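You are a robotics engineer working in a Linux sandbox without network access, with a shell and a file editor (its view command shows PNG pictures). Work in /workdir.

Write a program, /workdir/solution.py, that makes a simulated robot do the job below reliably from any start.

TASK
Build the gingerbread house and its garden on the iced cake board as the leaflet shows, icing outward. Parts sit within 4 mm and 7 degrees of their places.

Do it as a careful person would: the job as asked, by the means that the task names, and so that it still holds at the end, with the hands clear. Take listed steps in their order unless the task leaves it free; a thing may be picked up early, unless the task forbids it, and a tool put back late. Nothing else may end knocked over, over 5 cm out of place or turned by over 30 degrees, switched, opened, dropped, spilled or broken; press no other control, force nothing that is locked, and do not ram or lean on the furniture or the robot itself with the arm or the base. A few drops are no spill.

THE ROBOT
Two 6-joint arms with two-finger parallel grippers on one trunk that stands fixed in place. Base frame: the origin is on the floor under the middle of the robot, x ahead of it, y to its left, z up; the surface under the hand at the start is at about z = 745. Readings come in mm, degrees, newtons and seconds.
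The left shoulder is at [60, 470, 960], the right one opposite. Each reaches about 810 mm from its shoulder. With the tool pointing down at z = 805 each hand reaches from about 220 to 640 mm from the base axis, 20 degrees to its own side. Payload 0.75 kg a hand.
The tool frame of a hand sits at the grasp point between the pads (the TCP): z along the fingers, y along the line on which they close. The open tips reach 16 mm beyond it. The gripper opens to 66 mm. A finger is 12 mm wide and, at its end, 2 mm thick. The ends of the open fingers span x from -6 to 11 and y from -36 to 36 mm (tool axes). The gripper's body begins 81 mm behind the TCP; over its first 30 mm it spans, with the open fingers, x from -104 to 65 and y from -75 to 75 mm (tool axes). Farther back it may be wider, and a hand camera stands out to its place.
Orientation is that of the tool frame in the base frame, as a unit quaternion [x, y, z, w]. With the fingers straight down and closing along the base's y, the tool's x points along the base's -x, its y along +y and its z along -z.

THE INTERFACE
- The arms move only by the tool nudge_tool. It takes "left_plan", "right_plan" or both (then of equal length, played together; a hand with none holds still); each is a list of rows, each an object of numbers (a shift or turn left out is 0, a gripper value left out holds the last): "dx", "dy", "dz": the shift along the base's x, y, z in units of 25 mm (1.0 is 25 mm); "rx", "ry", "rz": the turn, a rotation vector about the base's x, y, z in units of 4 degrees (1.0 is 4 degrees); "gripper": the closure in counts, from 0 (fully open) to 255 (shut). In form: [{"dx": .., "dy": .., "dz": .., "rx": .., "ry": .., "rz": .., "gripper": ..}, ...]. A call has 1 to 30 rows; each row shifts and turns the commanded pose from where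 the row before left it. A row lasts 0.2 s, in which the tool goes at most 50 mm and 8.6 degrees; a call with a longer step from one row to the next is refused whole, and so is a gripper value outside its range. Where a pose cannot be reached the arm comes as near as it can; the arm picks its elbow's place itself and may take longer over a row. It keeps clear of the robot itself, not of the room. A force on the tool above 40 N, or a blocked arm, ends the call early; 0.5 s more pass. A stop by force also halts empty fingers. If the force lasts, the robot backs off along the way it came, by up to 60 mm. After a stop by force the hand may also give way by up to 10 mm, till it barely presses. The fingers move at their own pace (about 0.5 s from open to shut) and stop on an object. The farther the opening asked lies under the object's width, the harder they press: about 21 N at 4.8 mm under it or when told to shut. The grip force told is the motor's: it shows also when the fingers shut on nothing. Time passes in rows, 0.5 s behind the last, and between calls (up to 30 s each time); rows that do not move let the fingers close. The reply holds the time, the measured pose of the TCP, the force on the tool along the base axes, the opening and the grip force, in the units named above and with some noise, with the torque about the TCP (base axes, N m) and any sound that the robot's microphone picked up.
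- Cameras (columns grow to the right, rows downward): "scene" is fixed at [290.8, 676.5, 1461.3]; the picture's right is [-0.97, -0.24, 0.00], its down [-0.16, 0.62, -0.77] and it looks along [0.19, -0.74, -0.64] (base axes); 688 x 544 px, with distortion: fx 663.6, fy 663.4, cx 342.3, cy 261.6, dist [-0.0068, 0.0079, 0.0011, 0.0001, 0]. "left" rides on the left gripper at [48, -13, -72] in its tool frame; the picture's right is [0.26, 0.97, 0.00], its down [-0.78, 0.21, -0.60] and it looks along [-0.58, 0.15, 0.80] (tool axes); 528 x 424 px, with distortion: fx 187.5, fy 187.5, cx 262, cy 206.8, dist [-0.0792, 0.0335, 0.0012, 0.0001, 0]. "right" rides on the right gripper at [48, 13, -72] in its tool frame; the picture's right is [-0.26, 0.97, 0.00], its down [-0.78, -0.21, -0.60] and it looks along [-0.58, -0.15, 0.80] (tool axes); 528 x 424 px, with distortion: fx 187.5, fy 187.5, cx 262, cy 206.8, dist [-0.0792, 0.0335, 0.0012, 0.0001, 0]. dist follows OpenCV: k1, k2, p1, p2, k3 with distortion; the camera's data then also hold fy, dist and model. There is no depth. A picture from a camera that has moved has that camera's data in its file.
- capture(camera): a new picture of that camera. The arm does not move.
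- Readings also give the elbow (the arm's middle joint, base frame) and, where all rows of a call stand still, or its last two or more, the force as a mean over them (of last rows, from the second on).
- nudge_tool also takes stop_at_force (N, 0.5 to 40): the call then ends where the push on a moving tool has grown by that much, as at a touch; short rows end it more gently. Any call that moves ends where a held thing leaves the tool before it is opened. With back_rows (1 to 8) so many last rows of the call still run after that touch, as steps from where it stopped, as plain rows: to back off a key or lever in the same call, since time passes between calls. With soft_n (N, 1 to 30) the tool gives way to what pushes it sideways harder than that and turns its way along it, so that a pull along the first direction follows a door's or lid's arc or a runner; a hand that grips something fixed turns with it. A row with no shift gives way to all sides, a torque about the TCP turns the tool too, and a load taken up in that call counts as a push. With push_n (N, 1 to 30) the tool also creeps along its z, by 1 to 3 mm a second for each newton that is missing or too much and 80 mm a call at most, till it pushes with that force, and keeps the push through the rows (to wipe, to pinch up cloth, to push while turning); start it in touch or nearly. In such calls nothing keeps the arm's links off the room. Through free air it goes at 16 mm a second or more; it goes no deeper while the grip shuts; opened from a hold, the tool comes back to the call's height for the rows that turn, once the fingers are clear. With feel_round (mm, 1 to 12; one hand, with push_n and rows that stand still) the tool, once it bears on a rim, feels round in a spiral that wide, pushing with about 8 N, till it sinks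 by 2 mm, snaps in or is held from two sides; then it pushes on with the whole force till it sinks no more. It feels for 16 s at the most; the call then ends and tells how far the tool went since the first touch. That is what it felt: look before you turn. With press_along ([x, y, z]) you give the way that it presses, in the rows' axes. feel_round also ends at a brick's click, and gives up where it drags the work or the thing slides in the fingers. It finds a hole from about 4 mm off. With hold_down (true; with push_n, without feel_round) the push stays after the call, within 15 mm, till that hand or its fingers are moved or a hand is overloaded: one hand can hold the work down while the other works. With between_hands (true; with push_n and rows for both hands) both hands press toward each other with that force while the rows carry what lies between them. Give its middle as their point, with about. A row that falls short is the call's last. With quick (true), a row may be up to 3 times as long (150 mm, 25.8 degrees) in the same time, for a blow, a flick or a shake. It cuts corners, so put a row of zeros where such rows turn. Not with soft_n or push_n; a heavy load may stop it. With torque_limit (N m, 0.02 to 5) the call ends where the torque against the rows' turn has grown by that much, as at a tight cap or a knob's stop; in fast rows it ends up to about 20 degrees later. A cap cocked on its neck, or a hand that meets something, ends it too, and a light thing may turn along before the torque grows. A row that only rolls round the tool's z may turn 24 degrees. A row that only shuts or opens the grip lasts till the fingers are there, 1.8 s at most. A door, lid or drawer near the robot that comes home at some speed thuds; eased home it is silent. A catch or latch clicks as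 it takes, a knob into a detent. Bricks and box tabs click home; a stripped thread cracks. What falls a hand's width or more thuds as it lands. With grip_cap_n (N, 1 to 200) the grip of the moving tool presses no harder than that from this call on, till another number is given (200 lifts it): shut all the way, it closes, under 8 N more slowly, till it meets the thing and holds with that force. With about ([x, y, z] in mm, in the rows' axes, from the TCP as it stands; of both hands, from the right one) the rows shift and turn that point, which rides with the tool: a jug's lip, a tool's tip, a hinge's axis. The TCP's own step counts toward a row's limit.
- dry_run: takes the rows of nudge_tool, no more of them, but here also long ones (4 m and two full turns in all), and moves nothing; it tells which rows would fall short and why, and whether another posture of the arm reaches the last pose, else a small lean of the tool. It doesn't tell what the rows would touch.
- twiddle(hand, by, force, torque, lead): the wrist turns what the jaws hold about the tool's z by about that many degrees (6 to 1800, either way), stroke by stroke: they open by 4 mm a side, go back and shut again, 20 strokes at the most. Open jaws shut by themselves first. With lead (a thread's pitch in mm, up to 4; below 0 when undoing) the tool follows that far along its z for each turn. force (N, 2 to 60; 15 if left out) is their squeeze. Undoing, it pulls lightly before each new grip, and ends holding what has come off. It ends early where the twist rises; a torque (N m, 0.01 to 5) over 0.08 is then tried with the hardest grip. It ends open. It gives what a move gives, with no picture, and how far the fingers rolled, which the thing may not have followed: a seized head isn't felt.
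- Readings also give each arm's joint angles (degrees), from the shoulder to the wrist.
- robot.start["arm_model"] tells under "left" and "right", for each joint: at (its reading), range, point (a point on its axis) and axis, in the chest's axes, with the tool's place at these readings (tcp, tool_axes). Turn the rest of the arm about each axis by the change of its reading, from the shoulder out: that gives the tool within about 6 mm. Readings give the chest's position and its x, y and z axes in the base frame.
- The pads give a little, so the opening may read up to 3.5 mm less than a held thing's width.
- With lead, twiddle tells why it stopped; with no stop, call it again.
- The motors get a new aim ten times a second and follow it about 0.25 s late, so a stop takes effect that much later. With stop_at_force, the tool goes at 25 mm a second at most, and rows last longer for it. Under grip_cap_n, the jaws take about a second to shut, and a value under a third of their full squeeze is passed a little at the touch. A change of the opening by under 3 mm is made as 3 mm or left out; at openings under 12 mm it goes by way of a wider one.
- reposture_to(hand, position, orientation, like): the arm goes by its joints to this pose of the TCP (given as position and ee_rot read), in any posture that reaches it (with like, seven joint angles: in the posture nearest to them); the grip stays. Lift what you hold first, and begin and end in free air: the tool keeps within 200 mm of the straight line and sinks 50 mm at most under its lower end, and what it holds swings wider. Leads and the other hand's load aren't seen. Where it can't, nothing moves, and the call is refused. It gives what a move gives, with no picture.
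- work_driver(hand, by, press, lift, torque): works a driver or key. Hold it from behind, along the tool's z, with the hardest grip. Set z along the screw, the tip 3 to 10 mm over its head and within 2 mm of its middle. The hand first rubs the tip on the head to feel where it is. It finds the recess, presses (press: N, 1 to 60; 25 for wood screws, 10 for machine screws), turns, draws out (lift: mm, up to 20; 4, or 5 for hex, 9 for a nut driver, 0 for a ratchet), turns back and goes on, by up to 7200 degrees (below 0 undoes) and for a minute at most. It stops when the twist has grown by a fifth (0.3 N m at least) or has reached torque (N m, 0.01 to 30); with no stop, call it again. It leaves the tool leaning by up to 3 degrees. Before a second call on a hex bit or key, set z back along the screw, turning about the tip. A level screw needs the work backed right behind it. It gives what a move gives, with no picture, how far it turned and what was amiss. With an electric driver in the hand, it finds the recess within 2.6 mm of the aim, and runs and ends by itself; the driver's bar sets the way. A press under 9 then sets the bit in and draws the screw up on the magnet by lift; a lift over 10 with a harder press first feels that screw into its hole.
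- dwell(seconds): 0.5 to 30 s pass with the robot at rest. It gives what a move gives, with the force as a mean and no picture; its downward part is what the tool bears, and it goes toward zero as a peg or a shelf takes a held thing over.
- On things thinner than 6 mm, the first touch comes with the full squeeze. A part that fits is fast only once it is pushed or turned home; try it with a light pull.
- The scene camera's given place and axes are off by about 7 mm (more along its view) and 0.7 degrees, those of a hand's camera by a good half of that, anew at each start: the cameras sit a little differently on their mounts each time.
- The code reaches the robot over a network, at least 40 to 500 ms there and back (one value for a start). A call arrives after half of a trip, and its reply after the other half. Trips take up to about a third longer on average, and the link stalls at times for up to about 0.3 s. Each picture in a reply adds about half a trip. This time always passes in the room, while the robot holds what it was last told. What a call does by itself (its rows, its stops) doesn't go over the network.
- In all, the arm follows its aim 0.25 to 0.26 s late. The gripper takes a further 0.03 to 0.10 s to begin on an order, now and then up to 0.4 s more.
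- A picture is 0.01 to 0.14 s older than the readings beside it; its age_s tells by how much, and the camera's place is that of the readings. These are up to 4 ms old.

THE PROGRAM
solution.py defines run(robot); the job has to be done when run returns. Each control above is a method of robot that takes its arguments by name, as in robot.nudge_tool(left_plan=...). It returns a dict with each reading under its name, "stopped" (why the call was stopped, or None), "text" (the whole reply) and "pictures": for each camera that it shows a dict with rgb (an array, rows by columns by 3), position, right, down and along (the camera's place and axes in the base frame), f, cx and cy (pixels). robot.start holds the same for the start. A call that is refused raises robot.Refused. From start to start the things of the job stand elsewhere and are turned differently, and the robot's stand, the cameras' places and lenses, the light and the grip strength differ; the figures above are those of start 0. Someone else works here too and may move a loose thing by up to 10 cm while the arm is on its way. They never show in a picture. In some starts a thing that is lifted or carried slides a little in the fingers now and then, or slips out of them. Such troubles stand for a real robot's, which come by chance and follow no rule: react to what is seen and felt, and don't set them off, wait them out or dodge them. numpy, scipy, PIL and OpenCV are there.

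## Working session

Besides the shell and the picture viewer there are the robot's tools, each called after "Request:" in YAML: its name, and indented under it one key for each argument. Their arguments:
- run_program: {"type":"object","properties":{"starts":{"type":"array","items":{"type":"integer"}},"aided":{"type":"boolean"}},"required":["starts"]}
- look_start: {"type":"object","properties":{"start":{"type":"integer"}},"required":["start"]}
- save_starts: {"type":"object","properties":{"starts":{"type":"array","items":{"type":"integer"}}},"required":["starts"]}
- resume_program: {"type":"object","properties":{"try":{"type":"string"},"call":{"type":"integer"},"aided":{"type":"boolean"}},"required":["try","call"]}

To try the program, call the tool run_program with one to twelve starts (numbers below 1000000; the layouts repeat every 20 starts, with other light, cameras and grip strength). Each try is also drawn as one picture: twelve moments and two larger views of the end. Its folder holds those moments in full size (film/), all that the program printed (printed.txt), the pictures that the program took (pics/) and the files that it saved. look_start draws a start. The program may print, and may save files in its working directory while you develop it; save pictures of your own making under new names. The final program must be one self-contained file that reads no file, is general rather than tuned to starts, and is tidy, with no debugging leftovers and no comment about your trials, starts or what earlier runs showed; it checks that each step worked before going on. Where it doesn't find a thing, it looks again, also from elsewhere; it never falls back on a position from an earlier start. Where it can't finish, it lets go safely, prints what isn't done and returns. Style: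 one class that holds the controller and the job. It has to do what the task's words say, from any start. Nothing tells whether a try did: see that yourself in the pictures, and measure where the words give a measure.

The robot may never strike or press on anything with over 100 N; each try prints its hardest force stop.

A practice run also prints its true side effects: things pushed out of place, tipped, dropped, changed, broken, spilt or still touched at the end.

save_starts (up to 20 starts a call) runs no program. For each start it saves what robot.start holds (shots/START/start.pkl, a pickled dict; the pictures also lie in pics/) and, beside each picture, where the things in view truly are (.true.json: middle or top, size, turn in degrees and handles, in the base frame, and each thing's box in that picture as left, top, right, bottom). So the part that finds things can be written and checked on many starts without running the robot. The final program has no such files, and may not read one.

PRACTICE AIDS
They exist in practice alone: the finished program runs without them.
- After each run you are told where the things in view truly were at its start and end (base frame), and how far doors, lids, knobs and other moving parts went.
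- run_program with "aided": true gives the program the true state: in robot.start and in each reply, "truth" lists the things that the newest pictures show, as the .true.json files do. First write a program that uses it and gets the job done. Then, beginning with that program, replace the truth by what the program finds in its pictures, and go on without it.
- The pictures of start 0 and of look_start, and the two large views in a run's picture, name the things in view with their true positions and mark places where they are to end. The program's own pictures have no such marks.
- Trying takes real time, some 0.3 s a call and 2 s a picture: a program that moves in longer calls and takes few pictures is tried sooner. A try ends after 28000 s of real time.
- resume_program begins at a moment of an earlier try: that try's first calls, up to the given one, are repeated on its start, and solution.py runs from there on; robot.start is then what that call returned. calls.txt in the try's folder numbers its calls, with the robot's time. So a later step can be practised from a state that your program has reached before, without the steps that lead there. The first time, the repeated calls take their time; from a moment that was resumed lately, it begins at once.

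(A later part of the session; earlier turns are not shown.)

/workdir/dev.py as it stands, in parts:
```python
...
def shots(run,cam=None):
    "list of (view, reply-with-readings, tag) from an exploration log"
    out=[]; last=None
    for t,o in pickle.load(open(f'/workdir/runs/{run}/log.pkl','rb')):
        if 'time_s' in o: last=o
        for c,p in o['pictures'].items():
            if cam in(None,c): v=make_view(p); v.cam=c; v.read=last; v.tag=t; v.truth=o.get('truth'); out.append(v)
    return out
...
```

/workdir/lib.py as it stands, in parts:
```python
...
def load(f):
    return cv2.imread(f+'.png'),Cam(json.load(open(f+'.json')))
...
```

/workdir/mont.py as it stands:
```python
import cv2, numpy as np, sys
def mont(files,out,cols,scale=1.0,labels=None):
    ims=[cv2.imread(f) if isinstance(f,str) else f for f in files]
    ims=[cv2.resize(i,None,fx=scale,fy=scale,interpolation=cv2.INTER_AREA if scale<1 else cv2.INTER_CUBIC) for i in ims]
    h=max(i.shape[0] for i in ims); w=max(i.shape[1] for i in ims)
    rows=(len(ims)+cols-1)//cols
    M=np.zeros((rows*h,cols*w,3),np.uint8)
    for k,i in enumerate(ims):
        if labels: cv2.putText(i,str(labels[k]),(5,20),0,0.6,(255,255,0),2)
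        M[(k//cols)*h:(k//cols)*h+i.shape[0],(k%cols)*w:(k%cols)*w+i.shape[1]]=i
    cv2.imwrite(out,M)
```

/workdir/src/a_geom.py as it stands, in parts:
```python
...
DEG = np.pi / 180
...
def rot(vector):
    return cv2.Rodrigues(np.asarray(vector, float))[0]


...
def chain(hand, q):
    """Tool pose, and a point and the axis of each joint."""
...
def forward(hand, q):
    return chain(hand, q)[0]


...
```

Request:
run_program:
  starts: [9,6,12,19]
  aided: true

```text
start 9: the program ran to its end; ended at 128 s after 154 calls; force stops 0; side effects: none; picture: runs/006_start9/film.png
truly, at the start (base frame, mm): iced cake board middle [431.0, -3.0, 756.0], turned 2.0 degrees; gingerbread wall middle [339.0, 282.0, 782.0], turned -95.0 degrees; door gable middle [443.0, 272.0, 817.0], turned -95.0 degrees; gingerbread roof panel middle [546.0, 262.0, 803.0], turned -95.0 degrees; gingerbread wall middle [391.0, 277.0, 782.0], turned -95.0 degrees; window gable middle [495.0, 267.0, 817.0], turned -95.0 degrees; gingerbread roof panel middle [598.0, 257.0, 803.0], turned -95.0 degrees; green tree cookie middle [447.0, -259.0, 788.0], turned -95.0 degrees; white tree cookie middle [547.0, -268.0, 796.0], turned -95.0 degrees; green tree cookie middle [497.0, -263.0, 788.0], turned -95.0 degrees; white tree cookie middle [597.0, -272.0, 796.0], turned -95.0 degrees; peppermint stick middle [486.0, -352.0, 768.0], turned -91.0 degrees; lollipop middle [551.0, -175.0, 753.0], turned -134.0 degrees; lollipop middle [337.0, -477.0, 753.0], turned -152.0 degrees; red gumdrop middle [409.0, -164.0, 756.0], turned 53.0 degrees; yellow gumdrop middle [300.0, -279.0, 756.0], turned -28.0 degrees
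truly, at the end (base frame, mm): iced cake board middle [431.0, -3.0, 756.0], turned 2.0 degrees; gingerbread wall middle [339.0, 282.0, 782.0], turned -95.0 degrees; door gable middle [443.0, 272.0, 817.0], turned -95.0 degrees; gingerbread roof panel middle [546.0, 262.0, 803.0], turned -95.0 degrees; gingerbread wall middle [391.0, 277.0, 782.0], turned -95.0 degrees; window gable middle [495.0, 267.0, 817.0], turned -95.0 degrees; gingerbread roof panel middle [598.0, 257.0, 803.0], turned -95.0 degrees; green tree cookie middle [447.0, -259.0, 788.0], turned -95.0 degrees; white tree cookie middle [547.0, -268.0, 796.0], turned -95.0 degrees; green tree cookie middle [497.0, -263.0, 788.0], turned -95.0 degrees; white tree cookie middle [597.0, -272.0, 796.0], turned -95.0 degrees; peppermint stick middle [486.0, -352.0, 768.0], turned -91.0 degrees; lollipop middle [551.0, -175.0, 753.0], turned -134.0 degrees; lollipop middle [337.0, -477.0, 753.0], turned -152.0 degrees; red gumdrop middle [409.0, -164.0, 756.0], turned 53.0 degrees; yellow gumdrop middle [300.0, -279.0, 756.0], turned -28.0 degrees

start 6: the program ran to its end; ended at 163 s after 84 calls; force stops 0; side effects: none; picture: runs/006_start6/film.png
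truly, at the start (base frame, mm): iced cake board middle [434.0, -19.0, 756.0], turned 8.0 degrees; gingerbread wall middle [302.0, 209.0, 782.0], turned -71.0 degrees; door gable middle [400.0, 242.0, 817.0], turned -71.0 degrees; gingerbread roof panel middle [499.0, 276.0, 803.0], turned -71.0 degrees; gingerbread wall middle [351.0, 225.0, 782.0], turned -71.0 degrees; window gable middle [450.0, 259.0, 817.0], turned -71.0 degrees; gingerbread roof panel middle [548.0, 293.0, 803.0], turned -71.0 degrees; green tree cookie middle [420.0, -263.0, 788.0], turned -94.0 degrees; white tree cookie middle [520.0, -270.0, 796.0], turned -94.0 degrees; green tree cookie middle [470.0, -266.0, 788.0], turned -94.0 degrees; white tree cookie middle [570.0, -273.0, 796.0], turned -94.0 degrees; peppermint stick middle [513.0, -351.0, 768.0], turned -86.0 degrees; lollipop middle [715.0, -187.0, 753.0], turned -1.0 degrees; lollipop middle [324.0, -257.0, 753.0], turned -23.0 degrees; red gumdrop middle [316.0, -478.0, 756.0], turned -154.0 degrees; yellow gumdrop middle [327.0, -189.0, 756.0], turned 21.0 degrees
truly, at the end (base frame, mm): iced cake board middle [434.0, -19.0, 756.0], turned 8.0 degrees; gingerbread wall middle [302.0, 209.0, 782.0], turned -71.0 degrees; door gable middle [400.0, 242.0, 817.0], turned -71.0 degrees; gingerbread roof panel middle [499.0, 276.0, 803.0], turned -71.0 degrees; gingerbread wall middle [351.0, 225.0, 782.0], turned -71.0 degrees; window gable middle [450.0, 259.0, 817.0], turned -71.0 degrees; gingerbread roof panel middle [548.0, 293.0, 803.0], turned -71.0 degrees; green tree cookie middle [420.0, -263.0, 788.0], turned -94.0 degrees; white tree cookie middle [520.0, -270.0, 796.0], turned -94.0 degrees; green tree cookie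 middle [470.0, -266.0, 788.0], turned -94.0 degrees; white tree cookie middle [570.0, -273.0, 796.0], turned -94.0 degrees; peppermint stick middle [513.0, -351.0, 768.0], turned -86.0 degrees; lollipop middle [715.0, -187.0, 753.0], turned -1.0 degrees; lollipop middle [324.0, -257.0, 753.0], turned -23.0 degrees; red gumdrop middle [316.0, -478.0, 756.0], turned -154.0 degrees; yellow gumdrop middle [327.0, -189.0, 756.0], turned 21.0 degrees

start 12: the program ran to its end; ended at 191 s after 86 calls; force stops 0; side effects: none; picture: runs/006_start12/film.png
truly, at the start (base frame, mm): iced cake board middle [444.0, -25.0, 756.0], turned 104.0 degrees; gingerbread wall middle [360.0, 260.0, 782.0], turned -93.0 degrees; door gable middle [464.0, 255.0, 817.0], turned -93.0 degrees; gingerbread roof panel middle [568.0, 250.0, 803.0], turned -93.0 degrees; gingerbread wall middle [412.0, 257.0, 782.0], turned -93.0 degrees; window gable middle [516.0, 253.0, 817.0], turned -93.0 degrees; gingerbread roof panel middle [620.0, 248.0, 803.0], turned -93.0 degrees; green tree cookie middle [366.0, -268.0, 788.0], turned -103.0 degrees; white tree cookie middle [463.0, -289.0, 796.0], turned -103.0 degrees; green tree cookie middle [415.0, -278.0, 788.0], turned -103.0 degrees; white tree cookie middle [512.0, -300.0, 796.0], turned -103.0 degrees; peppermint stick middle [520.0, -396.0, 768.0], turned -89.0 degrees; lollipop middle [597.0, -320.0, 753.0], turned 108.0 degrees; lollipop middle [339.0, -515.0, 753.0], turned 80.0 degrees; red gumdrop middle [529.0, -514.0, 756.0], turned 2.0 degrees; yellow gumdrop middle [303.0, -337.0, 756.0], turned -137.0 degrees
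truly, at the end (base frame, mm): iced cake board middle [444.0, -25.0, 756.0], turned 104.0 degrees; gingerbread wall middle [360.0, 260.0, 782.0], turned -93.0 degrees; door gable middle [464.0, 255.0, 817.0], turned -93.0 degrees; gingerbread roof panel middle [568.0, 250.0, 803.0], turned -93.0 degrees; gingerbread wall middle [412.0, 257.0, 782.0], turned -93.0 degrees; window gable middle [516.0, 253.0, 817.0], turned -93.0 degrees; gingerbread roof panel middle [620.0, 248.0, 803.0], turned -93.0 degrees; green tree cookie middle [366.0, -268.0, 788.0], turned -103.0 degrees; white tree cookie middle [463.0, -289.0, 796.0], turned -103.0 degrees; green tree cookie middle [415.0, -278.0, 788.0], turned -103.0 degrees; white tree cookie middle [512.0, -300.0, 796.0], turned -103.0 degrees; peppermint stick middle [520.0, -396.0, 768.0], turned -89.0 degrees; lollipop middle [597.0, -320.0, 753.0], turned 108.0 degrees; lollipop middle [339.0, -515.0, 753.0], turned 80.0 degrees; red gumdrop middle [529.0, -514.0, 756.0], turned 2.0 degrees; yellow gumdrop middle [303.0, -337.0, 756.0], turned -137.0 degrees

start 19: the program ran to its end; ended at 85 s after 63 calls; force stops 0; side effects: none; picture: runs/006_start19/film.png
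truly, at the start (base frame, mm): iced cake board middle [447.0, 30.0, 756.0], turned 108.0 degrees; gingerbread wall middle [328.0, 304.0, 782.0], turned -82.0 degrees; door gable middle [431.0, 318.0, 817.0], turned -82.0 degrees; gingerbread roof panel middle [534.0, 332.0, 803.0], turned -82.0 degrees; gingerbread wall middle [379.0, 311.0, 782.0], turned -82.0 degrees; window gable middle [483.0, 325.0, 817.0], turned -82.0 degrees; gingerbread roof panel middle [586.0, 339.0, 803.0], turned -82.0 degrees; green tree cookie middle [373.0, -204.0, 788.0], turned -99.0 degrees; white tree cookie middle [471.0, -219.0, 796.0], turned -99.0 degrees; green tree cookie middle [422.0, -212.0, 788.0], turned -99.0 degrees; white tree cookie middle [521.0, -227.0, 796.0], turned -99.0 degrees; peppermint stick middle [514.0, -345.0, 768.0], turned -90.0 degrees; lollipop middle [696.0, -416.0, 753.0], turned 120.0 degrees; lollipop middle [555.0, -489.0, 753.0], turned 103.0 degrees; red gumdrop middle [374.0, -488.0, 756.0], turned 98.0 degrees; yellow gumdrop middle [608.0, -272.0, 756.0], turned -135.0 degrees
truly, at the end (base frame, mm): iced cake board middle [447.0, 30.0, 756.0], turned 108.0 degrees; gingerbread wall middle [328.0, 304.0, 782.0], turned -82.0 degrees; door gable middle [431.0, 318.0, 817.0], turned -82.0 degrees; gingerbread roof panel middle [534.0, 332.0, 803.0], turned -82.0 degrees; gingerbread wall middle [379.0, 311.0, 782.0], turned -82.0 degrees; window gable middle [483.0, 325.0, 817.0], turned -82.0 degrees; gingerbread roof panel middle [586.0, 339.0, 803.0], turned -82.0 degrees; green tree cookie middle [373.0, -204.0, 788.0], turned -99.0 degrees; white tree cookie middle [471.0, -219.0, 796.0], turned -99.0 degrees; green tree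 cookie middle [422.0, -212.0, 788.0], turned -99.0 degrees; white tree cookie middle [521.0, -227.0, 796.0], turned -99.0 degrees; peppermint stick middle [514.0, -345.0, 768.0], turned -90.0 degrees; lollipop middle [696.0, -416.0, 753.0], turned 120.0 degrees; lollipop middle [555.0, -489.0, 753.0], turned 103.0 degrees; red gumdrop middle [374.0, -488.0, 756.0], turned 98.0 degrees; yellow gumdrop middle [608.0, -272.0, 756.0], turned -135.0 degrees
```

```bash
cd /workdir
cat > t4.py <<'E'
from dev import *
D,out=pickle.load(open('runs/006_start9/D.pkl','rb'))
print(D[0][0],(D[0][4]-D[0][3])/DEG)
for tag in('s0.1','s0.04','s-0.1'):
    idx=[i for i,d in enumerate(D) if d[0]==tag]; print(tag,'steps in 0.01deg')
    for j in range(6):
        print(j,' '.join('%3d'%round((D[i][4][j]-D[i-1][4][j])/DEG*100) for i in idx[:24]),'| err %.2f sd %.2f'%(np.mean([(D[i][4][j]-D[i][3][j])/DEG for i in idx]),np.std([(D[i][4][j]-D[i][3][j])/DEG for i in idx])))
for run in('006_start6','006_start12'):
    D,out=pickle.load(open(f'runs/{run}/D.pkl','rb')); print(run,(D[0][4]-D[0][3])/DEG)
    for j in range(6):
        R={1:[],-1:[]}
        for i,d in enumerate(D):
            if d[0][0]=='h':
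                T,P,A=chain(d[1],d[4]); c=T[:3,3]-T[:3,2]*110
                R[int(np.sign(d[3][j]-D[i-1][3][j]))].append(((d[4][j]-d[3][j])/DEG,A[j]@np.cross(c-P[j],-Z)/500,d[0]=='h5'))
        s=''
        for k in(1,-1):
            r=np.array(R[k]); A=np.c_[np.ones(len(r)),r[:,1],r[:,2]]; x=np.linalg.lstsq(A,r[:,0],rcond=None)[0]; e=r[:,0]-A@x
            s+=f'  dir{k}: const,grav,slow {x} sd fast {e[r[:,2]==0].std():.2f} slow {e[r[:,2]==1].std():.2f}'
        print(j,s)
E
python3 t4.py
```

```text
sync [0.15 0.28 0.62 0.22 0.71 0.08]
s0.1 steps in 0.01deg
0   8   4  19  18  10  23  -2  13   3  19   8  17   1  14  10  12   0  20  11   6  22  10   3  17 | err -0.08 sd 0.08
1   5  33  -1  -2  24  21  -4   3  24   5   3  26   1  21   8  13   2  11   5  -1  40   5   2  21 | err 0.33 sd 0.11
2  35   4  48   7   7  -4  31  -4   0  17  15  13   1  -3  14   6   6  11  15  29  -1  -2   5  15 | err 0.09 sd 0.16
3   3  32  -9   9  24   0  -2   0  37   4   4  36   3  -3   0   2  49  -1  -3   5   0  22  24  -8 | err -0.16 sd 0.12
4   6  25  -9   3  26   2 -12   0  37  17   7   9  -3  19   3  30   1  24   7 -18  30   9  -1  16 | err 0.05 sd 0.11
5  -2   7  -5  12  37   0  20  18  11   7   5   5   5   7  15   5  11  22   4   1  21  45 -20   8 | err -0.17 sd 0.13
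s0.04 steps in 0.01deg
0   7   0   1  17   9   3   2  12   3   0   1   0   4   4   0   8  11   1  10   0   2   8   0  11 | err -0.11 sd 0.08
1  -1   3   1   4   6   6   1  14  10   0  32   1   5   4   2   2  17   2  -2   1   1   3   0   5 | err 0.32 sd 0.14
2  12   2   3   8   4  -1   3   5  -4   0  -3   0   2   0  -1   8  -5   1   4   1   4   6   2   4 | err -0.05 sd 0.17
3   2  -2   1  -9  -5   6   2  -3   1   5  27   0   4  -5   0   2   0   1   1  38  -2   8   0  -5 | err -0.21 sd 0.13
4   2   2  -1   5  -1  30  -1  -2   7   5  53  -1  -6  -2   0  -9  27   3  -2   5   1  18   0   5 | err 0.07 sd 0.19
5  -3   1   0  26  33   0   0  11   4   4   0   0   1   3   0  -3  49   0   9 -11   2   8   0   1 | err -0.01 sd 0.18
s-0.1 steps in 0.01deg
0 -31  -5   0  -8 -13  -1   0 -15 -11  -3 -18  -1   3 -25  -7  -9 -10 -17  -4 -22  -2  -3 -18  -1 | err 0.13 sd 0.09
1 -21   0  -2  -4  -2 -24  -5 -12  -1 -30   3  -3 -11   0 -12  -1 -19  -3 -21  -6 -14  -3  -2 -23 | err 2.67 sd 0.13
2 -20 -23  -7  -2  -6   0 -25   3  -6   2 -23 -32   0 -15 -13  -3 -13  -8 -14   1 -12 -27 -35   0 | err 0.07 sd 0.16
3  15   1 -42   2  -6 -31  -7   5  -5 -32   6  -1 -20  -6 -23  -5 -13  -9  -5  -2 -19 -21  -5 -21 | err 0.09 sd 0.10
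4 -65   0   0 -34  -1 -30   8 -50   1 -35   6  39 -48  17 -48   1 -18  11  -2  -5  -4  -4  -5 -41 | err 0.53 sd 0.19
5 -52   3 -13   1 -15  -6   2 -20   1   1 -10   0 -30 -14  -6  -3  -2  -6 -46 -20   3  -3  -7  -2 | err 0.30 sd 0.15
006_start6 [0.2  0.39 0.23 0.02 0.5  0.51]
0   dir1: const,grav,slow [-0.19  0.    0.08] sd fast 0.17 slow 0.14  dir-1: const,grav,slow [ 0.14  0.   -0.01] sd fast 0.14 slow 0.09
1   dir1: const,grav,slow [-0.52  0.71  0.15] sd fast 0.10 slow 0.11  dir-1: const,grav,slow [-0.02  2.64 -0.03] sd fast 0.21 slow 0.10
2   dir1: const,grav,slow [-0.39  0.54  0.1 ] sd fast 0.32 slow 0.14  dir-1: const,grav,slow [ 0.71  0.42 -0.27] sd fast 0.17 slow 0.19
3   dir1: const,grav,slow [-0.1   2.21 -0.12] sd fast 0.23 slow 0.26  dir-1: const,grav,slow [ 0.24  0.39 -0.05] sd fast 0.19 slow 0.20
4   dir1: const,grav,slow [-0.2   0.47  0.05] sd fast 0.24 slow 0.19  dir-1: const,grav,slow [0.29 0.06 0.  ] sd fast 0.23 slow 0.17
5   dir1: const,grav,slow [-0.37  0.    0.2 ] sd fast 0.23 slow 0.37  dir-1: const,grav,slow [ 0.07  0.   -0.01] sd fast 0.26 slow 0.21
006_start12 [-0.27  1.19 -0.22  0.11  0.36 -0.55]
0   dir1: const,grav,slow [-0.04  0.    0.06] sd fast 0.12 slow 0.13  dir-1: const,grav,slow [0.25 0.   0.02] sd fast 0.13 slow 0.09
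1   dir1: const,grav,slow [-0.64  0.71  0.08] sd fast 0.20 slow 0.12  dir-1: const,grav,slow [-0.21  2.54 -0.03] sd fast 0.13 slow 0.14
2   dir1: const,grav,slow [-0.04  0.35  0.13] sd fast 0.22 slow 0.25  dir-1: const,grav,slow [ 2.59 -2.3  -0.02] sd fast 0.31 slow 0.16
3   dir1: const,grav,slow [-0.25  0.92 -0.02] sd fast 0.22 slow 0.24  dir-1: const,grav,slow [ 0.25  2.47 -0.1 ] sd fast 0.12 slow 0.11
4   dir1: const,grav,slow [-0.4   3.47 -0.05] sd fast 0.26 slow 0.22  dir-1: const,grav,slow [-0.08  5.76 -0.02] sd fast 0.18 slow 0.19
5   dir1: const,grav,slow [-0.07  0.    0.03] sd fast 0.20 slow 0.22  dir-1: const,grav,slow [0.32 0.   0.06] sd fast 0.37 slow 0.28
```

```bash
cd /workdir; cat > t4.py <<'E'
from dev import *
D,out=pickle.load(open('runs/006_start9/D.pkl','rb'))
for tag in('s0.1','s0.2','s0.04','s-0.1','s-0.2','s-0.04'):
    idx=[i for i,d in enumerate(D) if d[0]==tag]
    E=np.array([(D[i][6]-forward('right',D[i][3])[:3,3])@rot(Z*D[i][3][0]) for i in idx]); print(tag,E.mean(0),np.diff(E,axis=0).std(0)/1.41, np.mean([(D[i][4]-D[i][3])/DEG for i in idx],0))
for run in('006_start6','006_start12'):
    D,out=pickle.load(open(f'runs/{run}/D.pkl','rb'))
    for i in range(1,26):
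        d=D[i]; print(d[0],np.sign(d[3]-D[i-1][3]).astype(int),(d[4]-d[3])/DEG,(d[3]/DEG).round(0)[1:5],d[5])
    break
E
python3 t4.py
```

```text
s0.1 [-1.35 -1.2  -3.46] [0.48 0.42 0.68] [-0.08  0.33  0.09 -0.16  0.05 -0.17]
s0.2 [-0.05 -2.05 -2.51] [0.4  0.47 0.33] [-0.21  0.34 -0.07 -0.1  -0.1  -0.21]
s0.04 [-0.92 -1.48 -2.37] [0.42 0.32 0.35] [-0.11  0.32 -0.05 -0.21  0.07 -0.01]
s-0.1 [ -6.25   1.5  -25.15] [0.52 0.41 0.58] [0.13 2.67 0.07 0.09 0.53 0.3 ]
s-0.2 [ -4.71   1.86 -29.09] [0.57 0.4  0.75] [0.16 2.82 0.19 0.12 0.59 0.25]
s-0.04 [ -2.37   2.6  -28.77] [0.34 0.39 0.54] [ 0.27  2.69  0.21 -0.02  0.45  0.48]
far [-1 -1  1 -1 -1 -1] [ 0.29  2.11  0.12 -0.11  0.28  0.42] [14. 91. -1. 63.] [14.4, 6.4, 1.4]
h2 [-1 -1 -1 -1  1  1] [-0.17  1.98  1.14  0.39 -0.37 -0.4 ] [10. 89. -3. 65.] [1.5, -0.5, -7.4]
h5 [-1 -1 -1 -1  1  1] [ 0.01  2.31  0.72  0.32 -0.06 -0.33] [ 9. 88. -5. 67.] [1.3, 1.0, -6.6]
h2 [ 1  1  1  1 -1 -1] [-0.33  0.07  0.15 -0.13  0.21 -0.17] [13. 90. -3. 65.] [1.9, 1.3, 5.9]
h5 [ 1  1  1  1 -1 -1] [-0.19  0.24  0.24 -0.18  0.17  0.07] [14. 91. -1. 63.] [3.2, 0.5, 5.0]
far [-1 -1  1  1 -1  1] [ 0.07  1.9  -0.11 -0.12  0.47 -0.57] [ -5. 115.  14.  40.] [11.7, 4.0, 1.5]
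h2 [ 1 -1  1 -1  1 -1] [-0.37  1.75 -0.2   0.56  0.17 -0.16] [ -9. 117.  12.  42.] [13.2, 3.3, -0.1]
h5 [ 1 -1  1 -1  1 -1] [-0.24  1.58 -0.    0.49 -0.04 -0.19] [-10. 118.  10.  44.] [11.7, 3.9, 0.4]
h2 [-1  1 -1  1 -1  1] [ 0.11  0.05  0.75 -0.19  0.55 -0.08] [ -6. 116.  12.  42.] [-9.1, -2.5, -0.9]
h5 [-1  1 -1  1 -1  1] [ 0.15  0.27  0.59 -0.29  0.58  0.01] [ -5. 115.  14.  40.] [-9.6, -3.1, -1.4]
far [-1 -1  1 -1 -1 -1] [ 0.1   1.81 -0.29  0.52  0.45 -0.37] [ -8. 120. -14.  40.] [12.3, 1.3, -0.5]
h2 [-1 -1 -1 -1 -1 -1] [0.16 1.43 0.98 0.01 0.51 0.21] [-12. 117. -16.  38.] [0.1, 0.3, -4.8]
h5 [-1 -1 -1 -1 -1 -1] [ 0.27  1.79  0.63 -0.13  0.49  0.38] [-13. 116. -18.  36.] [2.6, 0.9, -4.0]
h2 [1 1 1 1 1 1] [-0.43 -0.07 -0.11  0.4  -0.14 -0.76] [ -9. 119. -16.  38.] [0.9, -0.6, 3.9]
h5 [1 1 1 1 1 1] [ 0.08 -0.04  0.13 -0.4  -0.15  0.32] [ -8. 120. -14.  40.] [0.0, -0.5, 4.1]
far [ 1 -1  1  1 -1  1] [-0.04  1.79 -0.42  0.14  0.78 -0.17] [-17. 130.  -8.  31.] [10.7, 2.8, 1.1]
h2 [-1 -1 -1  1 -1  1] [ 0.15  1.39  1.08  0.12  0.2  -0.31] [-21. 128.  -6.  29.] [1.3, 1.4, -6.3]
h5 [-1 -1 -1  1 -1  1] [ 0.29  1.52  0.71 -0.18  0.4   0.11] [-22. 127.  -4.  27.] [0.2, 1.6, -6.0]
h2 [ 1  1  1 -1  1 -1] [-0.19 -0.08 -0.11  0.29  0.06 -0.14] [-18. 129.  -6.  29.] [-0.3, 0.0, 2.4]
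h5 [ 1  1  1 -1  1 -1] [-0.08  0.09 -0.11 -0.01  0.16  0.27] [-17. 130.  -8.  31.] [-0.7, -1.2, 2.7]
far [ 1  1 -1  1 -1 -1] [ 0.02  0.33  0.49 -0.32  0.2   0.51] [-16. 130.   1.  28.] [-4.1, -5.7, 0.9]
h2 [-1 -1  1 -1 -1 -1] [ 0.19  1.56 -0.02 -0.08  0.42  0.48] [-20. 132.  -1.  26.] [6.2, 8.9, 1.0]
h5 [-1 -1  1 -1 -1 -1] [ 0.13  1.55  0.01  0.44  0.3  -0.33] [-21. 133.  -3.  24.] [7.3, 9.1, 1.2]
h2 [ 1  1 -1  1  1  1] [-0.19 -0.17  1.24 -0.09 -0.56 -0.44] [-17. 131.  -1.  26.] [-6.3, -8.2, -2.9]
h5 [ 1  1 -1  1  1  1] [ 0.27  0.07  0.8  -1.08 -0.23  0.89] [-16. 130.   1.  28.] [-5.0, -7.2, -3.7]
```

```bash
cd /workdir
python3 - <<'E'
from dev import *
V=shots('006_start19')
a=[v for v in V if v.tag.endswith('fing')]; b=[v for v in V if v.tag.endswith('hand')]
g=lambda v:(255*(v.rgb[::-1,::-1,::-1]/255)**.6).astype('uint8')
mont([g(v) for v in [a[0],a[2],a[3],a[4]]+b+[a[8]]],'v/a.png',4,1,[v.read[v.cam+'_finger_gap'] for v in [a[0],a[2],a[3],a[4]]+b+[a[8]]])
print([v.read[v.cam+'_finger_gap'] for v in a])
E
```

```text
[65.9, 45.1, 25.0, 9.9, 0.0, 65.9, 45.1, 25.0, 9.9, 0.0]
```

View /workdir/v/a.png

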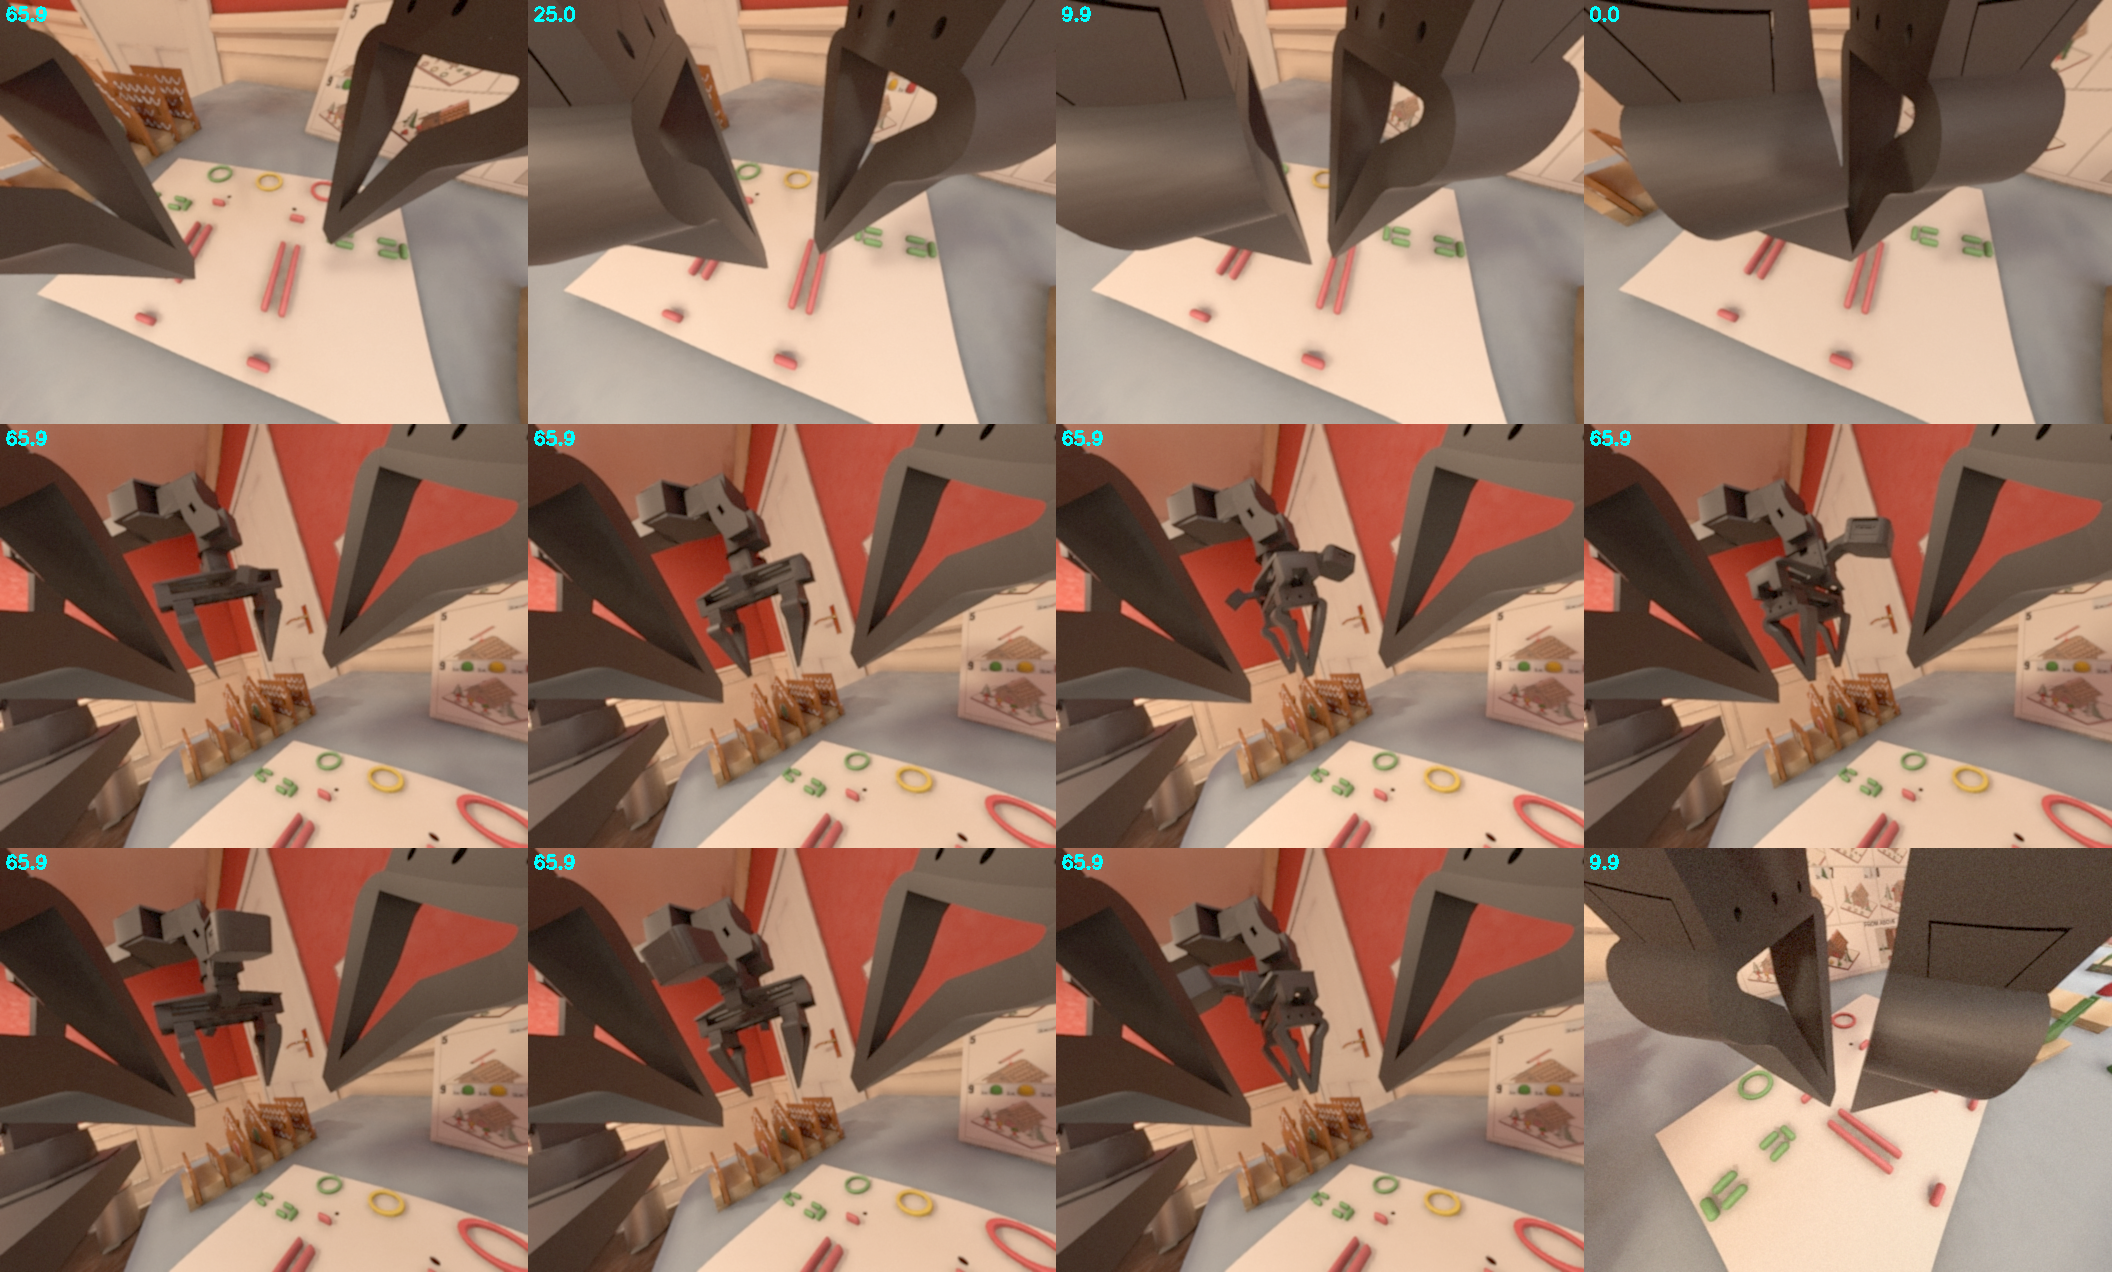

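```bash
cd /workdir; ls; wc -l src/* *.py; ls runs
```

```text
dev.py
ex_head.py
kin.py
lib.py
mont.py
pics
poses.pkl
runs
shapefit.py
shots
solution.py
src
start0
t1.py
t2.py
t3.py
t4.py
v
  120 src/a_geom.py
  182 src/b_shapes.py
   23 src/bb_parts.py
   55 src/c_vision.py
  206 src/d_fit.py
   28 dev.py
   32 ex_head.py
   23 kin.py
   21 lib.py
   11 mont.py
   35 shapefit.py
  210 solution.py
   17 t1.py
   17 t2.py
   21 t3.py
   10 t4.py
 1011 total
002_start1
003_start0
004_start0
005_start12
005_start6
005_start9
006_start12
006_start19
006_start6
006_start9
```

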